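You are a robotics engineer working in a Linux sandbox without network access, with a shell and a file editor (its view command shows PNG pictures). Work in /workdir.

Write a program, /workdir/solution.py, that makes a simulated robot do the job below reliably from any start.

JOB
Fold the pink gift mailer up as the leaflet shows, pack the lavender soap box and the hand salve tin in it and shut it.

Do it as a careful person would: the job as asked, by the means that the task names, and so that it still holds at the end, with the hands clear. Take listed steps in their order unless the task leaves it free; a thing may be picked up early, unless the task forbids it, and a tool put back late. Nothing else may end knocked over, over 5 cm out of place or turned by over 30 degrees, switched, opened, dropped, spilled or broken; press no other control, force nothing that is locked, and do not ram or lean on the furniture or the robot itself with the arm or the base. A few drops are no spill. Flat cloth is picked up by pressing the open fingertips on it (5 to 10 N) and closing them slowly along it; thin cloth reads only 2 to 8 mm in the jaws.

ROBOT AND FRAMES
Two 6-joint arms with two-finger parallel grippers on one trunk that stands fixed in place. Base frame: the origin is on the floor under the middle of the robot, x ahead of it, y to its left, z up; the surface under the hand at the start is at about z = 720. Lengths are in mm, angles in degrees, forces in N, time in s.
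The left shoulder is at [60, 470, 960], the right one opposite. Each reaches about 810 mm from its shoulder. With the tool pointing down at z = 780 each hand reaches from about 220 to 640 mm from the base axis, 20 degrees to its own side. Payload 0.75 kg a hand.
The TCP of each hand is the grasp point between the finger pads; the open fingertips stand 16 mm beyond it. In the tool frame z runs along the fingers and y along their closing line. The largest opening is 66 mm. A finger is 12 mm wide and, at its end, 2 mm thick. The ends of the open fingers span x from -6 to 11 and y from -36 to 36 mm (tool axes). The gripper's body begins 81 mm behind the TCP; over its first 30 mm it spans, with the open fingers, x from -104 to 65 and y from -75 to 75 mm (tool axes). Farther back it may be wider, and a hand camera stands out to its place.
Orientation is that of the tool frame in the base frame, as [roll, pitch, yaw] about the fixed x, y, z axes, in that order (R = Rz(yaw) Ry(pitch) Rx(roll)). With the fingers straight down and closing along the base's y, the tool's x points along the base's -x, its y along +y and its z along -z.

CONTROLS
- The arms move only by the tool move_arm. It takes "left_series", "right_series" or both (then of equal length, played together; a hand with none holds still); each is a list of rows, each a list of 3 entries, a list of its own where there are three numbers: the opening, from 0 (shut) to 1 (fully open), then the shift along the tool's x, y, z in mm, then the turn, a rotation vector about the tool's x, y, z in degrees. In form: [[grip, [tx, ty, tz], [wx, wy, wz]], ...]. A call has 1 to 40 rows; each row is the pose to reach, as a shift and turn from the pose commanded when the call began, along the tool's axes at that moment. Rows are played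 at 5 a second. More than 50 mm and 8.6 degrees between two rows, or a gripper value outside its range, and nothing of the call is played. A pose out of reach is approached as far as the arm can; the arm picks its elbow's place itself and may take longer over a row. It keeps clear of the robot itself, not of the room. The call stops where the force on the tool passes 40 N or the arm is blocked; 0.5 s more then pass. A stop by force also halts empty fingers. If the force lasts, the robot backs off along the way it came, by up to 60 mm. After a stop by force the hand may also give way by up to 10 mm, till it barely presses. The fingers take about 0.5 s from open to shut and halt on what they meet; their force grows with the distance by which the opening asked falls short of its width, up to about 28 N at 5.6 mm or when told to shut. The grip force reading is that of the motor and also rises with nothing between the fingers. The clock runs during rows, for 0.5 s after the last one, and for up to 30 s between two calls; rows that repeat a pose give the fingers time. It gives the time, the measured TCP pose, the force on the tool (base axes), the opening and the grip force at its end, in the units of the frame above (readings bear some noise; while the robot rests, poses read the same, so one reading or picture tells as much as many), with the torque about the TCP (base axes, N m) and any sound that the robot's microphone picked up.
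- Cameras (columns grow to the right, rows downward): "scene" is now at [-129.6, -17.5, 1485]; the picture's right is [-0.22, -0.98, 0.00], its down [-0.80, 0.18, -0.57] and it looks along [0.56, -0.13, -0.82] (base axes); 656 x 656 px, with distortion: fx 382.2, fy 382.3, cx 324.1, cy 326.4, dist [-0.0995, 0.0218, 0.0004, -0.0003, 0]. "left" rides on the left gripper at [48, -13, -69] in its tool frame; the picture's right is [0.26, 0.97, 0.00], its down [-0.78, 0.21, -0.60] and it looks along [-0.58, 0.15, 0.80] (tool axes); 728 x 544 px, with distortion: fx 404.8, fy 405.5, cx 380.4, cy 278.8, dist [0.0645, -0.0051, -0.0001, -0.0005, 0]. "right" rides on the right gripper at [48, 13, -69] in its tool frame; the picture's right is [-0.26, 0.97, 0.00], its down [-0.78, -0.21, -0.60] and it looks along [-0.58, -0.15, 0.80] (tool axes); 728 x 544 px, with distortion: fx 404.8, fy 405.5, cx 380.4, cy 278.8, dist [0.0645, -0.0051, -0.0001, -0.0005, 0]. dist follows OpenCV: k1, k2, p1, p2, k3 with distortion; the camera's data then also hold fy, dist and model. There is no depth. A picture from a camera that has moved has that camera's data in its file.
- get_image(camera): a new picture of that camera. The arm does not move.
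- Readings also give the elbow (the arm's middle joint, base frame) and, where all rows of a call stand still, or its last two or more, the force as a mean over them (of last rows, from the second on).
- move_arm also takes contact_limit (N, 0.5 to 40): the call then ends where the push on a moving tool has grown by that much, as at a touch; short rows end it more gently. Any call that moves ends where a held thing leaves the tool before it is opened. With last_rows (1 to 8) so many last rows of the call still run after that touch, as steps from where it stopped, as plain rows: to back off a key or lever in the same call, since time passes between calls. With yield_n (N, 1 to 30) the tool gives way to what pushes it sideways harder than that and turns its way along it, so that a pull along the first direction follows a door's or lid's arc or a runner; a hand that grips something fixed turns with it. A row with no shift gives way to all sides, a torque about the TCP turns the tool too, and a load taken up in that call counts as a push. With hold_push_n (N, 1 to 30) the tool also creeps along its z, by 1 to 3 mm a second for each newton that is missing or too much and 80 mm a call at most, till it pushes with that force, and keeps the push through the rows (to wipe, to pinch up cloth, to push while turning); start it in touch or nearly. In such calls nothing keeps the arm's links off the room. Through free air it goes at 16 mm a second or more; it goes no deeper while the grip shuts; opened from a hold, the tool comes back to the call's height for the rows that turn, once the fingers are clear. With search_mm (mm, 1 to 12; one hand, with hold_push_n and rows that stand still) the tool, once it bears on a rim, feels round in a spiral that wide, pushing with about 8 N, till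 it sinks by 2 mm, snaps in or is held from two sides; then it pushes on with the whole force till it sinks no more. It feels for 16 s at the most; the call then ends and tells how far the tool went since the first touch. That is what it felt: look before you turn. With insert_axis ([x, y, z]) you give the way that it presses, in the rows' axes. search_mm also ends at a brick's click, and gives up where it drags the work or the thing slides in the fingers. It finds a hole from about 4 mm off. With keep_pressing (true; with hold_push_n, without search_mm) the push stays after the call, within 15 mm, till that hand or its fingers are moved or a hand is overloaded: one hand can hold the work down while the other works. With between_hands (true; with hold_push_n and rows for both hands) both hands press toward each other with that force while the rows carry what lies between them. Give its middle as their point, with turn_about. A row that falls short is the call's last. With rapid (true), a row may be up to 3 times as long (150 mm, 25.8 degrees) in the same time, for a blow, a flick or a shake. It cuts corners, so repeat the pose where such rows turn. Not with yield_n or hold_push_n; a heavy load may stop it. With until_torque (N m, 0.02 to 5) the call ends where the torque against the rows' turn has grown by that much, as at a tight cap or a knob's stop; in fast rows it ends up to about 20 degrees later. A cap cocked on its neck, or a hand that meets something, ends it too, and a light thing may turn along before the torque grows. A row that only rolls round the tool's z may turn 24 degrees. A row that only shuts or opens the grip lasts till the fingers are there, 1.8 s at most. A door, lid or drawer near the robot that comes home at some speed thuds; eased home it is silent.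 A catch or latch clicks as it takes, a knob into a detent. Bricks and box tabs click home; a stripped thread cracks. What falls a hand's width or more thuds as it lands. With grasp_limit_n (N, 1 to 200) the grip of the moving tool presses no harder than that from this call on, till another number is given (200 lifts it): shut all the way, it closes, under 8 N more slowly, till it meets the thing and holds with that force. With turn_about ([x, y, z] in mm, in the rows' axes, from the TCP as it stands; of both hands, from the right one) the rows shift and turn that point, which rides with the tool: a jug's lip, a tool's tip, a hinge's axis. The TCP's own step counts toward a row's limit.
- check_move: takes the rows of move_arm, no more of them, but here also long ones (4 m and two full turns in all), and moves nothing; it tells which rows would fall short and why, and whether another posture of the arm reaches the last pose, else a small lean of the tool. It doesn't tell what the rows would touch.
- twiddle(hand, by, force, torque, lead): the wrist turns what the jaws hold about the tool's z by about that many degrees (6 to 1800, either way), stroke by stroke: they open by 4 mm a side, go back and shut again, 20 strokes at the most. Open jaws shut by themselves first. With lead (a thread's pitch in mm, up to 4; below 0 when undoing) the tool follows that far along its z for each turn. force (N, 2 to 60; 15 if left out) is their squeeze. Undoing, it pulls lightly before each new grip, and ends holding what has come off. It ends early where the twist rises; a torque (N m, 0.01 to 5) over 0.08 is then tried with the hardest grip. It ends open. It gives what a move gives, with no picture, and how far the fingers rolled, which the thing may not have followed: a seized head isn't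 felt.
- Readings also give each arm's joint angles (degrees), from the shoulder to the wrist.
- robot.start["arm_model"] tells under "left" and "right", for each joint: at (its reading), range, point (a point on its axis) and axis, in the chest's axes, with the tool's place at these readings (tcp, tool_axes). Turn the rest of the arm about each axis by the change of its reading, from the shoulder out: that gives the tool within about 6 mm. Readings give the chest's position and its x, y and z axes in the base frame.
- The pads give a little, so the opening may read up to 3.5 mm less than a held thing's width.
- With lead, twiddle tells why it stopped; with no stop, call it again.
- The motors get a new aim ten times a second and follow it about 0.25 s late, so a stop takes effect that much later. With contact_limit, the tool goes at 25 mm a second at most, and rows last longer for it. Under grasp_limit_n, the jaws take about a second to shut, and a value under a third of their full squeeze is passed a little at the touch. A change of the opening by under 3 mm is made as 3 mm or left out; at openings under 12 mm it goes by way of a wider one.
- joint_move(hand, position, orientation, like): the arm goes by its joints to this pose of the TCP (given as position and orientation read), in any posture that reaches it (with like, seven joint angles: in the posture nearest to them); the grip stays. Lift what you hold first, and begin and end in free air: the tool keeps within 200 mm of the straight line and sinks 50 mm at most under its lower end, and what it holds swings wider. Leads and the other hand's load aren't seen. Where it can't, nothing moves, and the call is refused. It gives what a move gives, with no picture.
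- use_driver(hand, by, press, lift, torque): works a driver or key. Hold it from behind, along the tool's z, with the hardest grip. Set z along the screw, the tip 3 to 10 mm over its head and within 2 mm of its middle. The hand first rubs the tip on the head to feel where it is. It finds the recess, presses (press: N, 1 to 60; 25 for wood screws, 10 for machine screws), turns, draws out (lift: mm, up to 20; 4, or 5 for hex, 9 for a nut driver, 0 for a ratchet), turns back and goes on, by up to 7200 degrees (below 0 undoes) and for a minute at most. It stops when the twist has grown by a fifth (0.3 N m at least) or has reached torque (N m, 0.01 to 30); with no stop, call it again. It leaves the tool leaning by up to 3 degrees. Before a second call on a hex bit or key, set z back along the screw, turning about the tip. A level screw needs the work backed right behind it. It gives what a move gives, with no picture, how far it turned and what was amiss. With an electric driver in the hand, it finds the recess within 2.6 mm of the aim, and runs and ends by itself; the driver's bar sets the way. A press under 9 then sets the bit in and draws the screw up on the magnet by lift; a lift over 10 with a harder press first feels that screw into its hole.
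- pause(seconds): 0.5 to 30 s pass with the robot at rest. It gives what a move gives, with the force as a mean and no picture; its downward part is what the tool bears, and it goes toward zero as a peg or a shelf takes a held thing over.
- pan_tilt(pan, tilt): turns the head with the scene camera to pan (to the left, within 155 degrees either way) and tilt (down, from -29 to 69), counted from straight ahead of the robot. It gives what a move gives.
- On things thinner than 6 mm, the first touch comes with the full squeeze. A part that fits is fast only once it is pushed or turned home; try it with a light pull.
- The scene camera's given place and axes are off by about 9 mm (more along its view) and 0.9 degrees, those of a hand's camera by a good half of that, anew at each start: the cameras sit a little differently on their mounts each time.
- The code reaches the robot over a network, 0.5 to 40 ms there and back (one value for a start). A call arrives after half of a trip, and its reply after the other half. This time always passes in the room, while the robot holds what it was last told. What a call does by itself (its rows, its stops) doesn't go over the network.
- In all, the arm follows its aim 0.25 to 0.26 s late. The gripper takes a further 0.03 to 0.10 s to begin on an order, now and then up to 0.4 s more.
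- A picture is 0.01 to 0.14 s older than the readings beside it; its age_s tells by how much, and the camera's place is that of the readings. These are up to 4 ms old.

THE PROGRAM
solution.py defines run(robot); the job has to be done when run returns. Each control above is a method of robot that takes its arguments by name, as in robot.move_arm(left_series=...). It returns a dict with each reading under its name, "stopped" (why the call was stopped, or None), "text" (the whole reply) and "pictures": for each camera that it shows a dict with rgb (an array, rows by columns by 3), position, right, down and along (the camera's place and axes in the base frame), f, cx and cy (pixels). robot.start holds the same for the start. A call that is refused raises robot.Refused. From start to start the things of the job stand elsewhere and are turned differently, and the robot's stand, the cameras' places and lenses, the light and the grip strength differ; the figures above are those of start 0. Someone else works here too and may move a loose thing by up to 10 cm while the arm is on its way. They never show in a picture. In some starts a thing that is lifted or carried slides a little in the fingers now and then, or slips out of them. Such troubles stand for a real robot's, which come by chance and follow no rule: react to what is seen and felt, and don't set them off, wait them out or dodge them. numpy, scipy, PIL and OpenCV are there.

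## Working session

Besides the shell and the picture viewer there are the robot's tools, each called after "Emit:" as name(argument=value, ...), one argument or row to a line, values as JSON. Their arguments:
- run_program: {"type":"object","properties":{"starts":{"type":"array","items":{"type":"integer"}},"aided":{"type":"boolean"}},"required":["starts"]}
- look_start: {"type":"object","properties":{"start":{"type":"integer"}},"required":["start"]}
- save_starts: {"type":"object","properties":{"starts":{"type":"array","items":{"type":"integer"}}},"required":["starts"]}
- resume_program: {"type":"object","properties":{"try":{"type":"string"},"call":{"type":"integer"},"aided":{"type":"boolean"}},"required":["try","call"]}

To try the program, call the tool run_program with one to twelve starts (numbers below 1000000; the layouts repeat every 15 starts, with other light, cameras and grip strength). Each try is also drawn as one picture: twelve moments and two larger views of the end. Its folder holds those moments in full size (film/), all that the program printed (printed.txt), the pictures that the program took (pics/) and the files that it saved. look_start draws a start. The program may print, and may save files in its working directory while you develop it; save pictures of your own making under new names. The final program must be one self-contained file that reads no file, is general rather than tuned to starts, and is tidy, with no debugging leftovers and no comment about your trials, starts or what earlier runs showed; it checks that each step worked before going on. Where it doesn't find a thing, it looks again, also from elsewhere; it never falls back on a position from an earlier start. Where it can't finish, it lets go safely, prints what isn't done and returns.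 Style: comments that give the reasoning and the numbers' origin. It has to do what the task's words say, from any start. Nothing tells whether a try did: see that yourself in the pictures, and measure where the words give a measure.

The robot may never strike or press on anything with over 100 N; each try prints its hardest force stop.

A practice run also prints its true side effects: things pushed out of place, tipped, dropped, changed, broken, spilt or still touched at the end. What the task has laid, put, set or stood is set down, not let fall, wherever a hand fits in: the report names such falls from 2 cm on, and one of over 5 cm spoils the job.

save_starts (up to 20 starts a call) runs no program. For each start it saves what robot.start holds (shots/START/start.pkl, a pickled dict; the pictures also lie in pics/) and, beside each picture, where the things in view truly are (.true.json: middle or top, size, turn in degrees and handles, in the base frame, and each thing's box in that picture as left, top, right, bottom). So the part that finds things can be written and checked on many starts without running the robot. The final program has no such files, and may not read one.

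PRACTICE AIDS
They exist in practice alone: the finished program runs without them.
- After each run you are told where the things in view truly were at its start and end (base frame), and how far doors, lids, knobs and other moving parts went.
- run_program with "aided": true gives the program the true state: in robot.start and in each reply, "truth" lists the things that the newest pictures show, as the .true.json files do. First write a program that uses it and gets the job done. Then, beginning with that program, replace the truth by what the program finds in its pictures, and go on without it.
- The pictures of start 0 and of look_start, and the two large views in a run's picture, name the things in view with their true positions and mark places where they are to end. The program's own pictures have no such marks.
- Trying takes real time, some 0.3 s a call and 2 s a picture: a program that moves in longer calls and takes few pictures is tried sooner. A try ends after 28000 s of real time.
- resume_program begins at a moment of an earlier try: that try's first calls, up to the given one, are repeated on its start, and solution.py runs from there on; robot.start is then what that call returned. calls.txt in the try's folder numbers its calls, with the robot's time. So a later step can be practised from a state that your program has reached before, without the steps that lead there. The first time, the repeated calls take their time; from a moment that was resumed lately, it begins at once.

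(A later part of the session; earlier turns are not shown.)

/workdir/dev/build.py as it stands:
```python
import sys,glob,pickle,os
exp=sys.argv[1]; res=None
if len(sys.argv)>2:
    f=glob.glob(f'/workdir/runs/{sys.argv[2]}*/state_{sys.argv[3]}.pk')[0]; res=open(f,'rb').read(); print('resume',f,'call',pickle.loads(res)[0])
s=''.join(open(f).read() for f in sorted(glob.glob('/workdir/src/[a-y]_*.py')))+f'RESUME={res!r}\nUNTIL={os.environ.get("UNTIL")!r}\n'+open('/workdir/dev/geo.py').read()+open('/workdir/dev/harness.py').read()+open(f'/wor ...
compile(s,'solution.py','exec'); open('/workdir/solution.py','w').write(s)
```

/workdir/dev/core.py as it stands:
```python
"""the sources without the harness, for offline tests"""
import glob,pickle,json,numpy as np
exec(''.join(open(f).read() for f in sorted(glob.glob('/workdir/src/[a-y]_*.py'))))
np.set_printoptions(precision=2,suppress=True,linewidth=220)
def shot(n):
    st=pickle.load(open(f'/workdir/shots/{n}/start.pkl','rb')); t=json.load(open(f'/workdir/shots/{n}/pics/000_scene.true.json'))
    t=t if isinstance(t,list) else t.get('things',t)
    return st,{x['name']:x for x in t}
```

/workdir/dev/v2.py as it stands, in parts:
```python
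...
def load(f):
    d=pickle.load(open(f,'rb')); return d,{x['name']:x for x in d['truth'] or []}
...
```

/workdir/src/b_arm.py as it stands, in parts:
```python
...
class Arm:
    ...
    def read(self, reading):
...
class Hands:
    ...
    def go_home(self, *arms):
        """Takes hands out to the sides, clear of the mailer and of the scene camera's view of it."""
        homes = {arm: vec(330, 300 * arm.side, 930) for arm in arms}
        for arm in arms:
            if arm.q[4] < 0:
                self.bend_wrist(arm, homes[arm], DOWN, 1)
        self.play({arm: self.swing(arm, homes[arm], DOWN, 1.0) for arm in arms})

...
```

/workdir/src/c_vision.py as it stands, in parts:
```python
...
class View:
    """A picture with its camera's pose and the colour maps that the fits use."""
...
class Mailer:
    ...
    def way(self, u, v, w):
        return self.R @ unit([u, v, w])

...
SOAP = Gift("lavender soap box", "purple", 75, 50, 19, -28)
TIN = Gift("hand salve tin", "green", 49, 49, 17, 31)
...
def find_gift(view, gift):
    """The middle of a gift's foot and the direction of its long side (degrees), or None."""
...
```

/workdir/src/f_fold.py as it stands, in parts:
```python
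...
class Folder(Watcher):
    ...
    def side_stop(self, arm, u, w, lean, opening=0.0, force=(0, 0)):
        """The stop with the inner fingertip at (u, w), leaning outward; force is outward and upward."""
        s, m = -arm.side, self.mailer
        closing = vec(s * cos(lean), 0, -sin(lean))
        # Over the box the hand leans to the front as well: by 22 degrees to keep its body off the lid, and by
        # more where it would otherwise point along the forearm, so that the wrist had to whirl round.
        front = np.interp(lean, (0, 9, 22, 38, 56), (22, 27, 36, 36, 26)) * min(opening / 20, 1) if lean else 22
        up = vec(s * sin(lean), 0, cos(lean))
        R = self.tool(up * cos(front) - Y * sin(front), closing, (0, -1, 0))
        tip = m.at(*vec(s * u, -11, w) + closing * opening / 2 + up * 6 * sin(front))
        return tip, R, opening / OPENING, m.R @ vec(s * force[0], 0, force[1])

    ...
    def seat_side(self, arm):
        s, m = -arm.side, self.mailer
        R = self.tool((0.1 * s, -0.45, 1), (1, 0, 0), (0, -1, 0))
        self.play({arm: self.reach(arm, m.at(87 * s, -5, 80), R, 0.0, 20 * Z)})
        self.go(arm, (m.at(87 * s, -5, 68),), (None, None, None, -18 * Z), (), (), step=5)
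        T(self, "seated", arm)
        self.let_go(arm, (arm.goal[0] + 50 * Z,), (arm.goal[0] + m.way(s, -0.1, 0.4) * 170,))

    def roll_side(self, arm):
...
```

```bash
cd /workdir && python3 - <<'E'
p='src/f_fold.py'; s=open(p).read()
def rep(a,b):
    global s
    assert s.count(a)==1,(s.count(a),a); s=s.replace(a,b)
rep("* min(opening / 20, 1) if lean else 22","* np.interp(u, (105, 170), (1, 0))")
rep('''(arm.goal[0] + m.way(s, -0.1, 0.4) * 170,))
''','''(arm.goal[0] + m.way(s, 0, 0.4) * 170,))
        self.go_home(arm)
''')
open(p,'w').write(s)
E
python3 dev/build.py e40 062 cal && python3 dev/dry.py -q | grep -v -E "MARK|soap|salve"; MC=0 N=12 python3 dev/dry.py | cut -c1-200; UNTIL=left python3 dev/build.py e40 068_start0 lears
```

```text
resume /workdir/runs/062_start2/state_cal.pk call 31
  DRY tray right [ 416. -263.  751.] ['attempt:1624', 'fold_ears:1182', 'fold_ear:1171', 'ask:247']
  DRY swing left ['rail/left wing:5', 'rail/left wing:7', 'rail/lid:5', 'rail/lid:7', 'rail/tuck:5', 'rail/tuck:6'] ['roll_side:1329', 'start_side:1258', 'press:939']
  DRY tray right [ 430. -322.  750.] ['attempt:1624', 'roll_side:1330', 'raise_side:1274', 'ask:247']
  DRY swing left ['f-/left wing:5', 'f-/left wing:7', 'f-/left wing:8'] ['shut:1569', 'press:939']
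   lid 90
dry ok, time 538
4 big joint [pack:1462, pick:1429, ask:247] step right [ -0. 4. -1. -42. 1. 42.] [ 18. 7. 154. -132. 6. 145.]
5 big joint [pack:1462, put_in:1444, ask:247] step right [ -0. -6. 0. 29. -1. -30.] [ 26. 14. 146. -82. 11. 118.]
1 tight right [pack:1462, pick:1429, ask:247] 0.0 [ 18. 17. 151. -161. 13. 173.]
1 tight right [pack:1462, pick:1432, ask:247] 0.0 [ 18. 17. 151. -161. 13. 173.]
6 tray right [fold_ears:1182, fold_ear:1171, ask:247] [ 403. -263. 751.]
12 tray right [roll_side:1330, raise_side:1274, ask:247] [ 344. -320. 750.]
resume /workdir/runs/068_start0/state_lears.pk call 139
```

Emit:
resume_program(
  try="runs/068_start0",
  call=139,
  aided=true,
)

```text
start 0: the program ran to its end; ended at 532 s after 82 calls; force stops 0; side effects: none; picture: runs/079_start0/film.png
truly, at the start (base frame, mm): pink gift mailer middle [312.0, -7.0, 721.0], turned -114.0 degrees; lavender soap box middle [301.0, -417.0, 733.0], turned -76.0 degrees; pink gift mailer inside top [316.0, -9.0, 723.0], turned -114.0 degrees; hand salve tin middle [393.0, -401.0, 732.0], turned -80.0 degrees; pink gift mailer front wall middle [229.0, 29.0, 721.0], turned to 0.0 degrees (shut 90.0, open 0.0); pink gift mailer right outer wall middle [262.0, -122.0, 721.0], turned to -0.0 degrees (shut 90.0, open 0.0); pink gift mailer back wall middle [395.0, -43.0, 721.0], turned to -0.0 degrees (shut 90.0, open 0.0); pink gift mailer right wall top middle [248.0, -154.0, 721.0], turned to 0.0 degrees (shut 90.0, open 0.0); pink gift mailer right back ear middle [347.0, -149.0, 721.0], turned to 0.0 degrees (shut 90.0, open 0.0); pink gift mailer left outer wall middle [362.0, 107.0, 721.0], turned to -0.0 degrees (shut 90.0, open 0.0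); pink gift mailer right inner wall middle [234.0, -185.0, 721.0], turned to 0.0 degrees (shut 90.0, open 0.0); outer shower door middle [168.0, -645.0, 944.0], slid to 0.0 (shut 0.0, open 580.0); pink gift mailer left front ear middle [276.0, 135.0, 721.0], turned to -0.0 degrees (shut 90.0, open 0.0); pink gift mailer left back ear middle [440.0, 64.0, 721.0], turned to 0.0 degrees (shut 90.0, open 0.0); pink gift mailer left wall top middle [376.0, 139.0, 721.0], turned to 0.0 degrees (shut 90.0, open 0.0); pink gift mailer lid middle [476.0, -79.0, 721.0], turned to -0.0 degrees (shut 90.0, open 0.0)
truly, at the end (base frame, mm): pink gift mailer middle [398.0, 21.0, 721.0], turned -91.0 degrees; lavender soap box middle [301.0, -417.0, 733.0], turned -76.0 degrees; pink gift mailer inside top [402.0, 21.0, 723.0], turned -91.0 degrees; hand salve tin middle [393.0, -401.0, 732.0], turned -80.0 degrees; bamboo gift tray middle [346.0, -409.0, 725.0], turned -80.0 degrees; pink gift mailer left lid wing middle [460.0, 126.0, 843.0], turned to 0.0 degrees (shut 90.0, open 0.0); pink gift mailer left wall top middle [399.0, 111.0, 784.0], turned to 93.4 degrees (shut 90.0, open 0.0); pink gift mailer right lid wing middle [458.0, -85.0, 843.0], turned to 0.0 degrees (shut 90.0, open 0.0); pink gift mailer left front ear middle [366.0, 111.0, 752.0], turned to 89.5 degrees (shut 90.0, open 0.0); pink gift mailer left outer wall middle [399.0, 114.0, 753.0], turned to 89.6 degrees (shut 90.0, open 0.0); pink gift mailer left inner wall middle [399.0, 107.0, 753.0], turned to 85.9 degrees (shut 90.0, open 0.0); pink gift mailer right wall top middle [397.0, -69.0, 785.0], turned to 89.0 degrees (shut 90.0, open 0.0); pink gift mailer right outer wall middle [397.0,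 -73.0, 753.0], turned to 89.6 degrees (shut 90.0, open 0.0); pink gift mailer right inner wall middle [397.0, -66.0, 754.0], turned to 90.4 degrees (shut 90.0, open 0.0); pink gift mailer tuck flap middle [461.0, 20.0, 927.0], turned to -1.3 degrees (shut 90.0, open 0.0); pink gift mailer lid middle [459.0, 20.0, 842.0], turned to -0.3 degrees (shut 90.0, open 0.0)
truly, parts that move: pink gift mailer front wall turns from 90 (shut) to 0 (open) degrees: 0 at the start, 0 to 92.3 on the way, 89.3 at the end; pink gift mailer right outer wall turns from 90 (shut) to 0 (open) degrees: -0 at the start, -0.1 to 90.4 on the way, 89.6 at the end; pink gift mailer back wall turns from 90 (shut) to 0 (open) degrees: -0 at the start, -0 to 89.5 on the way, 89.2 at the end; pink gift mailer right wall top turns from 90 (shut) to 0 (open) degrees: 0 at the start, -0.4 to 99.1 on the way, 89 at the end; pink gift mailer right back ear turns from 90 (shut) to 0 (open) degrees: 0 at the start, 0 to 94.6 on the way, 89.8 at the end; pink gift mailer left outer wall turns from 90 (shut) to 0 (open) degrees: -0 at the start, -0.1 to 90.4 on the way, 89.6 at the end; pink gift mailer right inner wall turns from 90 (shut) to 0 (open) degrees: 0 at the start, 0 to 104.6 on the way, 90.4 at the end; outer shower door slides from 0 (shut) to 580 (open) mm: 0 at the start, 0 to 0 on the way, 0 at the end
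172 t 421.5
[174] squeezed: lfe=80 rT=76 rI=105 lO=2 | off [ 0.1 -4. ] -1.9 tilt 2 z 724.0 | r miss [1 0 2] F [-3 2 -3] w 8 f-/right outer:-0 f+/right top:-1 f+/right inner:-1
MARK sqright call 174 t 425.8
   MSG 176 heard: click, click
[176] slid: lfe=78 lbe=71 rT=80 rI=100 lO=1 | off [ 1.1 -6. ] -1.9 | r miss [ 2 -1 -1] F [ 1 -2 11] w 9 f+/right top:-0 f+/right inner:-1
[179] seated: rT=89 rI=90 | off [ 1.4 -6.3] -2.2 | r miss [ 1 -1 -1] F [-5 4 15] w 0 f+/right top:-1 f-/right top:-1 f+/right inner:-1 f-/right inner:-1
   see [403.1   3.9 -88.9] 0.91 {'back': 89, 'right outer': 88, 'right top': 92, 'right inner': 90} err [ 0.2 -1.  -0.1]
[184] DONE the right wall: | off [-1. -0.2] 0.1
MARK right call 184 t 445.1
   see [403.2   3.8 -88.9] 0.90 {'back': 89, 'left outer': 0, 'left top': 1, 'left inner': 1} err [ 0.3 -1.  -0.1]
   see [402.8   2.3 -88.6] 0.92 {'back': 89} err [ 0.  -1.2  0. ]
   see [403.3  14.2 -90.4] 0.89 {'back': 89} err [ 0.4 -1.3 -0.1]
[195] nipped: lI=1 | off [-1.5 -0.5] -0.4 | l miss [-3 1 1] F [-3 -2 15] w 64 f+/left top:1 f-/left inner:-1
[196] tilted: lbe=76 lT=8 lI=26 | off [-1.5 -0.5] -0.4 | l miss [-3 1 1] F [-5 -3 17] w 63 f+/left back ear:-5 f+/left front ear:-6 f+/left top:1 f-/left inner:-1
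   see [403.2  14.5 -90.8] 0.94 {'back': 90} err [ 0.4 -1.5 -0.1]
[204] under: lfe=82 lbe=79 lT=9 lI=21 | off [-0.3 0.6] 0.1 | l miss [1 1 4] F [-3 3 -1] w 0 f-/left inner:-2
[206] astride: F=89 B=88 lfe=90 lbe=90 lO=90 lT=45 lI=31 | off [-0.2 0.6] 0.0 | l miss [0 2 5] F [-2 -1 6] w 57 f+/left outer:1
[209] curl 22: rO=90 lT=99 lI=57 | off [2.6 0.5] 0.3 | l miss [3 1 3] F [-2 -2 3] w 28 f+/left outer:-0 f-/left inner:1
MARK curlleft call 209 t 509.9
   MSG 210 stopped in row 9 (left hand): the held thing left the tool; the commanded pose is now the measured one
[212] squeezed: lT=71 lI=109 | off [-1.9 -0.5] -0.1 | l miss [-1 -1 2] F [ 4 2 -0] w 8 f+/left outer:-1 f+/left top:0 f-/left inner:0
MARK sqleft call 212 t 515.6
   MSG 214 heard: click, click
[214] slid: B=89 lT=82 lI=99 | off [-1.9 -1.3] -0.4 | l miss [-1 -0 -0] F [-1 -2 11] w 9 f+/left outer:-1 f+/left top:1 f-/left inner:0
[217] seated: lT=94 lI=86 | off [-1.9 -0.5] -0.1 tilt 1 z 724.0 | l miss [-2 -2 -1] F [ 1 1 19] w 0 f+/left top:-1 f-/left top:-1 f+/left inner:-1 f-/left inner:-1
   see [402.4  16.6 -91.4] 0.88 {'back': 89, 'left outer': 88, 'left top': 92, 'left inner': 90} err [ 0.5 -1.4  0.1]
[221] DONE the left wall: | off [-1.4 -0.6] -0.1
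MARK left call 221 t 531.7
```

```bash
cd /workdir && cat $(ls -d runs/* | tail -1)/printed.txt | cut -c1-240 | head -40
```

```text
   see [410.   14.3 -88.9] 0.96 {'back': 75, 'right outer': 0, 'right top': -1, 'right inner': 0} err [ 0.1 -1.6 -0. ]
   see [410.2  14.5 -89. ] 0.95 {'back': 75} err [ 0.3 -1.5 -0.1]
[148] nipped: rfe=81 rbe=79 lfe=82 lbe=81 rI=1 | off [-1.5 -0.3] 0.1 | r miss [ 1 -1 0] F [-0 -1 14] w 66 f-/right outer:0 f-/right top:-0 f+/right inner:0
[149] tilted: rfe=85 rT=10 rI=24 | off [-1.5 -0.3] 0.1 | r miss [ 1 -1 -0] F [ 5 -4 17] w 64 f-/right back ear:-4 f-/right front ear:-6 f-/right outer:0 f-/right top:-0 f+/right inner:-0 f-/right inner:1
   see [409.8  14.1 -88.8] 0.95 {'back': 75} err [-0.  -1.8  0. ]
[161] under: F=82 B=76 tuck=-1 rfe=81 rT=8 rI=21 | off [-2.2 0.1] -0.2 | r miss [-1 -1 1] F [ 3 1 -2] w 0 f+/right inner:0
[163] astride: rfe=90 rbe=94 rO=90 rT=45 rI=31 | off [-2.2 0.1] -0.2 | r miss [-1 2 5] F [ 3 -1 5] w 57
[167] ear held: F=92 lfe=90 rT=48 | off [-2.8 0.1] -0.0 | l miss [-2 -1 -0] F [-3 -2 8] w 3 f+/left front ear:-0 f-/left front ear:0
[171] ear held: F=91 B=89 rbe=90 lfe=82 lbe=73 rT=50 rI=29 | off [-2.9 -1.9] -1.9 | l miss [-4 4 -0] F [0 4 7] w 2 f+/left back ear:-0 f-/left back ear:-0 f-/left front ear:-3
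[172] curl 22: rT=99 rI=57 | off [-3.1 -1.9] -1.9 | r miss [-1 3 4] F [ 2 -2 3] w 29 f+/right inner:-0
MARK curlright call 172 t 421.5
[174] squeezed: lfe=80 rT=76 rI=105 lO=2 | off [ 0.1 -4. ] -1.9 tilt 2 z 724.0 | r miss [1 0 2] F [-3 2 -3] w 8 f-/right outer:-0 f+/right top:-1 f+/right inner:-1
MARK sqright call 174 t 425.8
   MSG 176 heard: click, click
[176] slid: lfe=78 lbe=71 rT=80 rI=100 lO=1 | off [ 1.1 -6. ] -1.9 | r miss [ 2 -1 -1] F [ 1 -2 11] w 9 f+/right top:-0 f+/right inner:-1
[179] seated: rT=89 rI=90 | off [ 1.4 -6.3] -2.2 | r miss [ 1 -1 -1] F [-5 4 15] w 0 f+/right top:-1 f-/right top:-1 f+/right inner:-1 f-/right inner:-1
   see [403.1   3.9 -88.9] 0.91 {'back': 89, 'right outer': 88, 'right top': 92, 'right inner': 90} err [ 0.2 -1.  -0.1]
[184] DONE the right wall: | off [-1. -0.2] 0.1
MARK right call 184 t 445.1
   see [403.2   3.8 -88.9] 0.90 {'back': 89, 'left outer': 0, 'left top': 1, 'left inner': 1} err [ 0.3 -1.  -0.1]
   see [402.8   2.3 -88.6] 0.92 {'back': 89} err [ 0.  -1.2  0. ]
   see [403.3  14.2 -90.4] 0.89 {'back': 89} err [ 0.4 -1.3 -0.1]
[195] nipped: lI=1 | off [-1.5 -0.5] -0.4 | l miss [-3 1 1] F [-3 -2 15] w 64 f+/left top:1 f-/left inner:-1
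[196] tilted: lbe=76 lT=8 lI=26 | off [-1.5 -0.5] -0.4 | l miss [-3 1 1] F [-5 -3 17] w 63 f+/left back ear:-5 f+/left front ear:-6 f+/left top:1 f-/left inner:-1
   see [403.2  14.5 -90.8] 0.94 {'back': 90} err [ 0.4 -1.5 -0.1]
[204] under: lfe=82 lbe=79 lT=9 lI=21 | off [-0.3 0.6] 0.1 | l miss [1 1 4] F [-3 3 -1] w 0 f-/left inner:-2
[206] astride: F=89 B=88 lfe=90 lbe=90 lO=90 lT=45 lI=31 | off [-0.2 0.6] 0.0 | l miss [0 2 5] F [-2 -1 6] w 57 f+/left outer:1
[209] curl 22: rO=90 lT=99 lI=57 | off [2.6 0.5] 0.3 | l miss [3 1 3] F [-2 -2 3] w 28 f+/left outer:-0 f-/left inner:1
MARK curlleft call 209 t 509.9
   MSG 210 stopped in row 9 (left hand): the held thing left the tool; the commanded pose is now the measured one
[212] squeezed: lT=71 lI=109 | off [-1.9 -0.5] -0.1 | l miss [-1 -1 2] F [ 4 2 -0] w 8 f+/left outer:-1 f+/left top:0 f-/left inner:0
MARK sqleft call 212 t 515.6
   MSG 214 heard: click, click
[214] slid: B=89 lT=82 lI=99 | off [-1.9 -1.3] -0.4 | l miss [-1 -0 -0] F [-1 -2 11] w 9 f+/left outer:-1 f+/left top:1 f-/left inner:0
[217] seated: lT=94 lI=86 | off [-1.9 -0.5] -0.1 tilt 1 z 724.0 | l miss [-2 -2 -1] F [ 1 1 19] w 0 f+/left top:-1 f-/left top:-1 f+/left inner:-1 f-/left inner:-1
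   see [402.4  16.6 -91.4] 0.88 {'back': 89, 'left outer': 88, 'left top': 92, 'left inner': 90} err [ 0.5 -1.4  0.1]
[221] DONE the left wall: | off [-1.4 -0.6] -0.1
MARK left call 221 t 531.7
```

```bash
cd /workdir && cat >> dev/harness.py <<'E'
_print=print
def print(*a,**k):
    if DRY: return _print(*a,**k)
    with open('log.txt','a') as f: _print(*a,**k,file=f)
    if str(a[0]).startswith(('RETRY','GAVE','STOP')): _print(*a[:3])
E
python3 dev/build.py e40
```

```text
(no output)
```

Emit:
run_program(
  starts=[0,1,4,6],
  aided=true,
)

```text
start 0: the program ran to its end; ended at 613 s after 301 calls; force stops 0; side effects: none; picture: runs/080_start0/film.png
truly, at the start (base frame, mm): pink gift mailer middle [312.0, -7.0, 721.0], turned -114.0 degrees; lavender soap box middle [301.0, -417.0, 733.0], turned -76.0 degrees; pink gift mailer inside top [316.0, -9.0, 723.0], turned -114.0 degrees; hand salve tin middle [393.0, -401.0, 732.0], turned -80.0 degrees; pink gift mailer front wall middle [229.0, 29.0, 721.0], turned to 0.0 degrees (shut 90.0, open 0.0); pink gift mailer right outer wall middle [262.0, -122.0, 721.0], turned to -0.0 degrees (shut 90.0, open 0.0); pink gift mailer back wall middle [395.0, -43.0, 721.0], turned to -0.0 degrees (shut 90.0, open 0.0); pink gift mailer right wall top middle [248.0, -154.0, 721.0], turned to 0.0 degrees (shut 90.0, open 0.0); pink gift mailer right back ear middle [347.0, -149.0, 721.0], turned to 0.0 degrees (shut 90.0, open 0.0); pink gift mailer left outer wall middle [362.0, 107.0, 721.0], turned to -0.0 degrees (shut 90.0, open 0.0); pink gift mailer right inner wall middle [234.0, -185.0, 721.0], turned to 0.0 degrees (shut 90.0, open 0.0); outer shower door middle [168.0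, -645.0, 944.0], slid to 0.0 (shut 0.0, open 580.0); pink gift mailer left front ear middle [276.0, 135.0, 721.0], turned to -0.0 degrees (shut 90.0, open 0.0); pink gift mailer left back ear middle [440.0, 64.0, 721.0], turned to 0.0 degrees (shut 90.0, open 0.0); pink gift mailer left wall top middle [376.0, 139.0, 721.0], turned to 0.0 degrees (shut 90.0, open 0.0); pink gift mailer lid middle [476.0, -79.0, 721.0], turned to -0.0 degrees (shut 90.0, open 0.0)
truly, at the end (base frame, mm): pink gift mailer middle [385.0, -8.0, 721.0], turned -89.0 degrees; lavender soap box middle [379.0, 23.0, 732.0], turned 1.0 degrees; pink gift mailer inside top [389.0, -8.0, 723.0], turned -89.0 degrees; hand salve tin middle [393.0, -401.0, 732.0], turned -80.0 degrees; pink gift mailer right front ear middle [353.0, -99.0, 752.0], turned to 89.5 degrees (shut 90.0, open 0.0); pink gift mailer right wall top middle [386.0, -98.0, 785.0], turned to 86.7 degrees (shut 90.0, open 0.0); bamboo gift tray middle [346.0, -409.0, 725.0], turned -80.0 degrees; pink gift mailer right outer wall middle [386.0, -102.0, 753.0], turned to 89.6 degrees (shut 90.0, open 0.0); pink gift mailer right inner wall middle [386.0, -95.0, 754.0], turned to 92.6 degrees (shut 90.0, open 0.0); pink gift mailer right lid wing middle [447.0, -113.0, 843.0], turned to 0.0 degrees (shut 90.0, open 0.0); pink gift mailer left lid wing middle [445.0, 98.0, 843.0], turned to 0.0 degrees (shut 90.0, open 0.0); pink gift mailer right back ear middle [419.0, -98.0, 752.0], turned to 89.5 degrees (shut 90.0, open 0.0); pink gift mailer left wall top middle [384.0, 82.0, 785.0], turned to 81.8 degrees (shut 90.0, open 0.0); pink gift mailer front wall middle [326.0, -9.0, 753.0], turned to 89.3 degrees (shut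 90.0, open 0.0); pink gift mailer left front ear middle [351.0, 82.0, 752.0], turned to 89.5 degrees (shut 90.0, open 0.0); pink gift mailer left outer wall middle [384.0, 85.0, 753.0], turned to 89.6 degrees (shut 90.0, open 0.0)
truly, parts that move: pink gift mailer front wall turns from 90 (shut) to 0 (open) degrees: 0 at the start, 0 to 148.7 on the way, 89.3 at the end; pink gift mailer right outer wall turns from 90 (shut) to 0 (open) degrees: -0 at the start, -0.1 to 90.4 on the way, 89.6 at the end; pink gift mailer back wall turns from 90 (shut) to 0 (open) degrees: -0 at the start, -0 to 141.3 on the way, 89.2 at the end; pink gift mailer right wall top turns from 90 (shut) to 0 (open) degrees: 0 at the start, 0 to 98 on the way, 86.7 at the end; pink gift mailer right back ear turns from 90 (shut) to 0 (open) degrees: 0 at the start, -44.5 to 156.1 on the way, 89.5 at the end; pink gift mailer left outer wall turns from 90 (shut) to 0 (open) degrees: -0 at the start, -4.9 to 90.4 on the way, 89.6 at the end; pink gift mailer right inner wall turns from 90 (shut) to 0 (open) degrees: 0 at the start, 0 to 109.8 on the way, 92.6 at the end; outer shower door slides from 0 (shut) to 580 (open) mm: 0 at the start, 0 to 0 on the way, 0 at the end
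RETRY 250 the lavender soap box is not to be seen
RETRY 267 the lavender soap box is not to be seen
RETRY 284 the lavender soap box is not to be seen
RETRY 301 the lavender soap box is not to be seen
STOP the lavender soap box is not to be seen

start 1: the program ran to its end; ended at 370 s after 165 calls; force stops 0; side effects: gift mailer left side is still touched; gift mailer left roll is still touched; picture: runs/080_start1/film.png
truly, at the start (base frame, mm): pink gift mailer middle [300.0, -2.0, 721.0], turned -65.0 degrees; lavender soap box middle [330.0, -369.0, 733.0], turned -87.0 degrees; pink gift mailer inside top [304.0, 0.0, 723.0], turned -65.0 degrees; hand salve tin middle [423.0, -371.0, 732.0], turned -91.0 degrees; pink gift mailer front wall middle [218.0, -39.0, 721.0], turned to 0.0 degrees (shut 90.0, open 0.0); pink gift mailer back wall middle [382.0, 36.0, 721.0], turned to -0.0 degrees (shut 90.0, open 0.0); pink gift mailer right outer wall middle [352.0, -115.0, 721.0], turned to -0.0 degrees (shut 90.0, open 0.0); pink gift mailer left outer wall middle [248.0, 112.0, 721.0], turned to -0.0 degrees (shut 90.0, open 0.0); pink gift mailer right front ear middle [267.0, -144.0, 721.0], turned to -0.0 degrees (shut 90.0, open 0.0); pink gift mailer right back ear middle [429.0, -70.0, 721.0], turned to 0.0 degrees (shut 90.0, open 0.0); pink gift mailer left back ear middle [333.0, 141.0, 721.0], turned to 0.0 degrees (shut 90.0, open 0.0); pink gift mailer right wall top middle [366.0, -147.0, 721.0], turned to 0.0 degrees (shut 90.0, open 0.0); pink gift mailer left wall top middle [233.0, 144.0, 721.0], turned to 0.0 degrees (shut 90.0, open 0.0); pink gift mailer lid middle [463.0, 73.0, 721.0], turned to -0.0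 degrees (shut 90.0, open 0.0); pink gift mailer right inner wall middle [381.0, -178.0, 721.0], turned to 0.0 degrees (shut 90.0, open 0.0); pink gift mailer left inner wall middle [219.0, 175.0, 721.0], turned to 0.0 degrees (shut 90.0, open 0.0)
truly, at the end (base frame, mm): pink gift mailer middle [412.0, 20.0, 722.0], turned -89.0 degrees; lavender soap box middle [330.0, -369.0, 733.0], turned -87.0 degrees; pink gift mailer inside top [416.0, 20.0, 723.0], turned -89.0 degrees; hand salve tin middle [423.0, -371.0, 732.0], turned -91.0 degrees; pink gift mailer left wall top middle [410.0, 180.0, 721.0], turned to 0.2 degrees (shut 90.0, open 0.0); pink gift mailer left inner wall middle [409.0, 214.0, 722.0], turned to 0.4 degrees (shut 90.0, open 0.0); pink gift mailer left outer wall middle [410.0, 145.0, 721.0], turned to -0.0 degrees (shut 90.0, open 0.0); pink gift mailer front wall middle [322.0, 19.0, 722.0], turned to 0.0 degrees (shut 90.0, open 0.0); pink gift mailer right front ear middle [325.0, -97.0, 722.0], turned to 0.3 degrees (shut 90.0, open 0.0); pink gift mailer left back ear middle [476.0, 137.0, 751.0], turned to -1.2 degrees (shut 90.0, open 0.0); pink gift mailer left front ear middle [321.0, 135.0, 722.0], turned to 1.2 degrees (shut 90.0, open 0.0); pink gift mailer right outer wall middle [414.0, -105.0, 722.0], turned to 0.1 degrees (shut 90.0, open 0.0); pink gift mailer left lid wing middle [494.0, 127.0, 840.0], turned to 0.0 degrees (shut 90.0, open 0.0); pink gift mailer right wall top middle [415.0, -140.0, 722.0], turned to 0.2 degrees (shut 90.0, open 0.0); pink gift mailer right inner wall middle [415.0, -174.0, 722.0], turned to -0.0 degrees (shut 90.0, open 0.0); pink gift mailer back wall middle [478.0, 21.0, 753.0],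 turned to 78.5 degrees (shut 90.0, open 0.0)
truly, parts that move: pink gift mailer front wall turns from 90 (shut) to 0 (open) degrees: 0 at the start, 0 to 1.7 on the way, 0 at the end; pink gift mailer back wall turns from 90 (shut) to 0 (open) degrees: -0 at the start, -0 to 141.3 on the way, 78.5 at the end; pink gift mailer right outer wall turns from 90 (shut) to 0 (open) degrees: -0 at the start, -0 to 0.5 on the way, 0.1 at the end; pink gift mailer left outer wall turns from 90 (shut) to 0 (open) degrees: -0 at the start, -2.9 to 0.8 on the way, -0 at the end; pink gift mailer right front ear turns from 90 (shut) to 0 (open) degrees: -0 at the start, -0 to 0.3 on the way, 0.3 at the end; pink gift mailer right back ear turns from 90 (shut) to 0 (open) degrees: 0 at the start, -44 to 49.6 on the way, -0.7 at the end; pink gift mailer left back ear turns from 90 (shut) to 0 (open) degrees: 0 at the start, -11 to 0 on the way, -1.2 at the end; pink gift mailer right wall top turns from 90 (shut) to 0 (open) degrees: 0 at the start, 0 to 0.2 on the way, 0.2 at the end
RETRY 102 the fingers slid over the card's edge
RETRY 123 the fingers slid over the card's edge
RETRY 144 the fingers slid over the card's edge
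RETRY 165 the fingers slid over the card's edge
STOP the fingers slid over the card's edge

start 4: the program ran to its end; ended at 689 s after 294 calls; force stops 0; side effects: none; picture: runs/080_start4/film.png
truly, at the start (base frame, mm): pink gift mailer middle [343.0, -14.0, 721.0], turned -122.0 degrees; lavender soap box middle [310.0, -356.0, 733.0], turned -87.0 degrees; pink gift mailer inside top [346.0, -16.0, 723.0], turned -122.0 degrees; hand salve tin middle [403.0, -357.0, 732.0], turned -91.0 degrees; pink gift mailer back wall middle [419.0, -63.0, 721.0], turned to -0.0 degrees (shut 90.0, open 0.0); pink gift mailer front wall middle [266.0, 34.0, 721.0], turned to 0.0 degrees (shut 90.0, open 0.0); pink gift mailer left outer wall middle [409.0, 92.0, 721.0], turned to -0.0 degrees (shut 90.0, open 0.0); pink gift mailer left back ear middle [480.0, 37.0, 721.0], turned to 0.0 degrees (shut 90.0, open 0.0); pink gift mailer left front ear middle [329.0, 131.0, 721.0], turned to -0.0 degrees (shut 90.0, open 0.0); pink gift mailer left wall top middle [428.0, 121.0, 721.0], turned to 0.0 degrees (shut 90.0, open 0.0); pink gift mailer right outer wall middle [276.0, -120.0, 721.0], turned to -0.0 degrees (shut 90.0, open 0.0); pink gift mailer right back ear middle [356.0, -160.0, 721.0], turned to 0.0 degrees (shut 90.0, open 0.0); pink gift mailer left inner wall middle [446.0, 150.0, 721.0], turned to 0.0 degrees (shut 90.0, open 0.0); pink gift mailer lid middle [495.0, -110.0, 721.0], turned to -0.0 degrees (shut 90.0, open 0.0); pink gift mailer right wall top middle [258.0, -150.0, 721.0], turned to 0.0 degrees (shut 90.0, open 0.0); pink gift mailer left lid wing middle [551.0, -21.0, 721.0], turned to 0.0 degrees (shut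 90.0, open 0.0)
truly, at the end (base frame, mm): pink gift mailer middle [421.0, 1.0, 721.0], turned -84.0 degrees; lavender soap box middle [310.0, -356.0, 733.0], turned -87.0 degrees; pink gift mailer inside top [425.0, 1.0, 723.0], turned -84.0 degrees; hand salve tin middle [403.0, -357.0, 732.0], turned -91.0 degrees; pink gift mailer left inner wall middle [400.0, 193.0, 723.0], turned to 0.3 degrees (shut 90.0, open 0.0); pink gift mailer left lid wing middle [487.0, 114.0, 841.0], turned to 0.0 degrees (shut 90.0, open 0.0); pink gift mailer left wall top middle [404.0, 159.0, 722.0], turned to 0.4 degrees (shut 90.0, open 0.0); pink gift mailer left front ear middle [378.0, 89.0, 752.0], turned to 83.0 degrees (shut 90.0, open 0.0); pink gift mailer left outer wall middle [407.0, 125.0, 722.0], turned to 0.7 degrees (shut 90.0, open 0.0); pink gift mailer left back ear middle [449.0, 104.0, 755.0], turned to 68.6 degrees (shut 90.0, open 0.0); bamboo gift tray middle [355.0, -356.0, 725.0], turned -91.0 degrees; pink gift mailer right wall top middle [436.0, -132.0, 774.0], turned to 30.2 degrees (shut 90.0, open 0.0); pink gift mailer right inner wall middle [433.0, -103.0, 787.0], turned to 81.1 degrees (shut 90.0, open 0.0); pink gift mailer lid middle [499.0, 9.0, 840.0], turned to -2.8 degrees (shut 90.0, open 0.0); pink gift mailer tuck flap middle [515.0, 11.0, 924.0], turned to -1.2 degrees (shut 90.0, open 0.0); pink gift mailer right front ear middle [399.0, -94.0, 752.0], turned to 86.1 degrees (shut 90.0, open 0.0)
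truly, parts that move: pink gift mailer back wall turns from 90 (shut) to 0 (open) degrees: -0 at the start, -0 to 141.3 on the way, 88.5 at the end; pink gift mailer front wall turns from 90 (shut) to 0 (open) degrees: 0 at the start, 0 to 149.9 on the way, 89.2 at the end; pink gift mailer left outer wall turns from 90 (shut) to 0 (open) degrees: -0 at the start, -3.3 to 1.4 on the way, 0.7 at the end; pink gift mailer left back ear turns from 90 (shut) to 0 (open) degrees: 0 at the start, -11 to 159.3 on the way, 68.6 at the end; pink gift mailer left front ear turns from 90 (shut) to 0 (open) degrees: -0 at the start, -33.6 to 163.4 on the way, 83 at the end; pink gift mailer left wall top turns from 90 (shut) to 0 (open) degrees: 0 at the start, -0.4 to 9.5 on the way, 0.4 at the end; pink gift mailer right outer wall turns from 90 (shut) to 0 (open) degrees: -0 at the start, -0.1 to 90.8 on the way, 50.9 at the end; pink gift mailer right back ear turns from 90 (shut) to 0 (open) degrees: 0 at the start, -45.1 to 155.5 on the way, 85.6 at the end
RETRY 112 the front wall does not stand
RETRY 197 joint_move was refused: it found no way there; nothing moved
RETRY 255 the right wall does not stand
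RETRY 293 the right wall does not stand
STOP the right wall does not stand

start 6: the program ran to its end; ended at 589 s after 270 calls; force stops 0; side effects: none; picture: runs/080_start6/film.png
truly, at the start (base frame, mm): pink gift mailer middle [354.0, 16.0, 721.0], turned -121.0 degrees; lavender soap box middle [346.0, -347.0, 733.0], turned -63.0 degrees; pink gift mailer inside top [358.0, 14.0, 723.0], turned -121.0 degrees; hand salve tin middle [431.0, -310.0, 732.0], turned -67.0 degrees; pink gift mailer back wall middle [432.0, -31.0, 721.0], turned to -0.0 degrees (shut 90.0, open 0.0); pink gift mailer front wall middle [277.0, 62.0, 721.0], turned to 0.0 degrees (shut 90.0, open 0.0); pink gift mailer right outer wall middle [290.0, -91.0, 721.0], turned to -0.0 degrees (shut 90.0, open 0.0); pink gift mailer left outer wall middle [419.0, 123.0, 721.0], turned to -0.0 degrees (shut 90.0, open 0.0); bamboo gift tray middle [387.0, -329.0, 725.0], turned -67.0 degrees; pink gift mailer right back ear middle [371.0, -130.0, 721.0], turned to 0.0 degrees (shut 90.0, open 0.0); pink gift mailer right front ear middle [218.0, -38.0, 721.0], turned to -0.0 degrees (shut 90.0, open 0.0); pink gift mailer left back ear middle [491.0, 69.0, 721.0], turned to 0.0 degrees (shut 90.0, open 0.0); pink gift mailer left front ear middle [338.0, 161.0, 721.0], turned to -0.0 degrees (shut 90.0, open 0.0); pink gift mailer right wall top middle [272.0, -121.0, 721.0], turned to 0.0 degrees (shut 90.0, open 0.0); pink gift mailer left wall top middle [437.0, 153.0, 721.0], turned to 0.0 degrees (shut 90.0, open 0.0); pink gift mailer lid middle [508.0, -77.0, 721.0], turned to -0.0 degrees (shut 90.0, open 0.0)
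truly, at the end (base frame, mm): pink gift mailer middle [385.0, -23.0, 721.0], turned -91.0 degrees; lavender soap box middle [346.0, -347.0, 733.0], turned -63.0 degrees; pink gift mailer inside top [389.0, -23.0, 723.0], turned -91.0 degrees; hand salve tin middle [431.0, -310.0, 732.0], turned -67.0 degrees; bamboo gift tray middle [387.0, -329.0, 725.0], turned -67.0 degrees; pink gift mailer right wall top middle [382.0, -114.0, 784.0], turned to 90.6 degrees (shut 90.0, open 0.0); pink gift mailer right outer wall middle [382.0, -117.0, 753.0], turned to 89.6 degrees (shut 90.0, open 0.0); pink gift mailer right lid wing middle [443.0, -130.0, 843.0], turned to 0.0 degrees (shut 90.0, open 0.0); pink gift mailer right inner wall middle [383.0, -110.0, 753.0], turned to 88.8 degrees (shut 90.0, open 0.0); pink gift mailer right back ear middle [416.0, -114.0, 752.0], turned to 89.5 degrees (shut 90.0, open 0.0); pink gift mailer left lid wing middle [448.0, 81.0, 843.0], turned to 0.0 degrees (shut 90.0, open 0.0); pink gift mailer left wall top middle [387.0, 67.0, 784.0], turned to 90.9 degrees (shut 90.0, open 0.0); pink gift mailer front wall middle [325.0, -22.0, 753.0], turned to 89.2 degrees (shut 90.0, open 0.0); pink gift mailer left front ear middle [354.0, 68.0, 752.0], turned to 89.5 degrees (shut 90.0, open 0.0); pink gift mailer left outer wall middle [387.0, 70.0, 753.0], turned to 89.6 degrees (shut 90.0, open 0.0); pink gift mailer left inner wall middle [387.0, 63.0, 753.0], turned to 88.4 degrees (shut 90.0, open 0.0)
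truly, parts that move: pink gift mailer back wall turns from 90 (shut) to 0 (open) degrees: -0 at the start, -0 to 141.6 on the way, 89.2 at the end; pink gift mailer front wall turns from 90 (shut) to 0 (open) degrees: 0 at the start, 0 to 147.2 on the way, 89.2 at the end; pink gift mailer right outer wall turns from 90 (shut) to 0 (open) degrees: -0 at the start, -0 to 90.4 on the way, 89.6 at the end; pink gift mailer left outer wall turns from 90 (shut) to 0 (open) degrees: -0 at the start, -6.3 to 90.4 on the way, 89.6 at the end; pink gift mailer right back ear turns from 90 (shut) to 0 (open) degrees: 0 at the start, -45.1 to 156.9 on the way, 89.5 at the end; pink gift mailer right front ear turns from 90 (shut) to 0 (open) degrees: -0 at the start, -25.4 to 159.9 on the way, 81.5 at the end; pink gift mailer left back ear turns from 90 (shut) to 0 (open) degrees: 0 at the start, -11.5 to 158.5 on the way, 89.5 at the end; pink gift mailer left front ear turns from 90 (shut) to 0 (open) degrees: -0 at the start, -25.4 to 159.1 on the way, 89.5 at the end
RETRY 240 the lavender soap box is gone from where it was seen
RETRY 250 the lavender soap box is gone from where it was seen
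RETRY 260 the lavender soap box is gone from where it was seen
RETRY 270 the lavender soap box is gone from where it was seen
STOP the lavender soap box is gone from where it was seen
```

```bash
cd /workdir && ls runs/080_start0/*right.png | tail -8; ls runs/080_start6/*right.png | tail -4; grep -n -E "soap|gripped| at:|over:|down:" runs/080_start0/log.txt runs/080_start6/log.txt | cut -c1-200 | head; python3 - <<'E'
import cv2,glob,numpy as np
a=sorted(glob.glob('/workdir/runs/080_start0/p2*_right.png'))[:3]+sorted(glob.glob('/workdir/runs/080_start6/p2*_right.png'))[:1]
print(a); ims=[cv2.resize(cv2.imread(f),None,fx=.7,fy=.7,interpolation=cv2.INTER_AREA) for f in a]
cv2.imwrite('/tmp/c.png',np.vstack([np.hstack(ims[:2]),np.hstack(ims[2:])]))
E
```

```text
runs/080_start0/p277_right.png
runs/080_start0/p280_right.png
runs/080_start0/p282_right.png
runs/080_start0/p284_right.png
runs/080_start0/p294_right.png
runs/080_start0/p297_right.png
runs/080_start0/p299_right.png
runs/080_start0/p301_right.png
runs/080_start6/p240_right.png
runs/080_start6/p250_right.png
runs/080_start6/p260_right.png
runs/080_start6/p270_right.png
runs/080_start0/log.txt:87:   lavender soap box at u 405.9 v -86.8 skew 0.98
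runs/080_start0/log.txt:88:   lavender soap box shift 2.0 [ 300.6 -421.4  723. ] 103
runs/080_start0/log.txt:89:[233] at: rT=87 rI=93 | off [-0.8 0. ] 0.0 | r miss [-1 2 -2] F [-0 -0 1] w 66
runs/080_start0/log.txt:90:[234] gripped: | off [-0.8 0. ] 0.0 | r miss [-0 2 -2] F [-0 1 3] w 50
runs/080_start0/log.txt:91:[235] over: | off [-0.8 0.1] 0.2 | r miss [-0 -3 -6] F [ 5 -3 0] w 50
runs/080_start0/log.txt:92:[237] down: | off [-2.5 1. ] -0.0 | r miss [-4 1 3] F [ 8 -4 11] w 50 f+/left top:0 f+/left inner:0
runs/080_start0/log.txt:94:RETRY 250 the lavender soap box is not to be seen [('pack', 1459), ('seek', 1382), ('check', 57)]
runs/080_start0/log.txt:98:RETRY 267 the lavender soap box is not to be seen [('pack', 1459), ('seek', 1382), ('check', 57)]
runs/080_start0/log.txt:102:RETRY 284 the lavender soap box is not to be seen [('pack', 1459), ('seek', 1382), ('check', 57)]
runs/080_start0/log.txt:106:RETRY 301 the lavender soap box is not to be seen [('pack', 1459), ('seek', 1382), ('check', 57)]
['/workdir/runs/080_start0/p232_right.png', '/workdir/runs/080_start0/p243_right.png', '/workdir/runs/080_start0/p246_right.png', '/workdir/runs/080_start6/p240_right.png']
```

View /tmp/c.png

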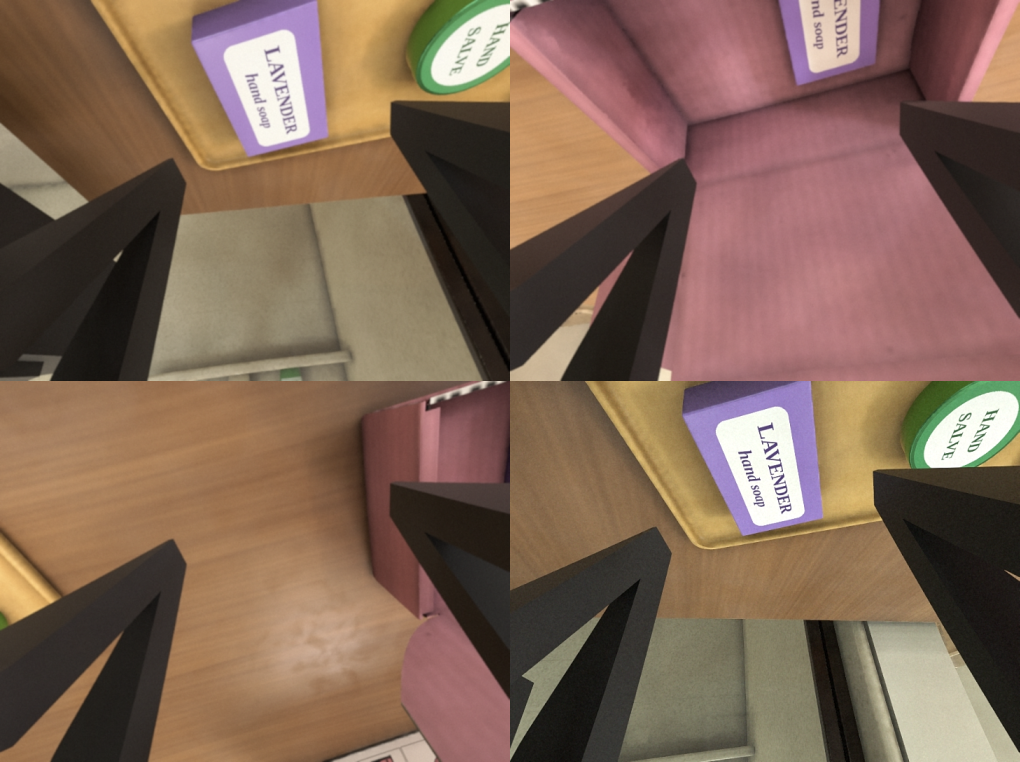

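```bash
cd /workdir && cat > /tmp/g1.py <<'E'
exec(open('/workdir/dev/core.py').read())
import sys
ims=[]
for f in ('runs/080_start6/p240_right.pkl','runs/080_start0/p232_right.pkl'):
    d=pickle.load(open(f,'rb')); v=View(d['pic'],d['pose'])
    im=v.rgb[...,::-1].copy(); im[v.purple>0]=(255,0,255); im[v.green>0]=(0,255,0); ims.append(cv2.resize(im,None,fx=.7,fy=.7))
    print(find_gift(v,SOAP),find_gift(v,TIN), [v.rgb[y,x] for x,y in ((300,60),(400,30),(350,100),(500,300),(200,50),(400,450))])
cv2.imwrite('/tmp/c.png',np.hstack(ims))
E
python3 /tmp/g1.py
```

```text
None (array([ 435.93, -304.5 ,  723.  ]), 102.03410243988037) [array([255, 253, 255], dtype=uint8), array([150, 128, 194], dtype=uint8), array([251, 254, 242], dtype=uint8), array([152, 121,  85], dtype=uint8), array([167, 136,  80], dtype=uint8), array([140, 134, 110], dtype=uint8)]
(array([ 300.63, -421.42,  723.  ]), 102.8195390701294) (array([ 390.94, -409.17,  723.  ]), 126.2930793762207) [array([184, 155, 208], dtype=uint8), array([174, 142, 201], dtype=uint8), array([248, 244, 236], dtype=uint8), array([147, 132, 103], dtype=uint8), array([198, 155,  95], dtype=uint8), array([148, 138, 112], dtype=uint8)]
```

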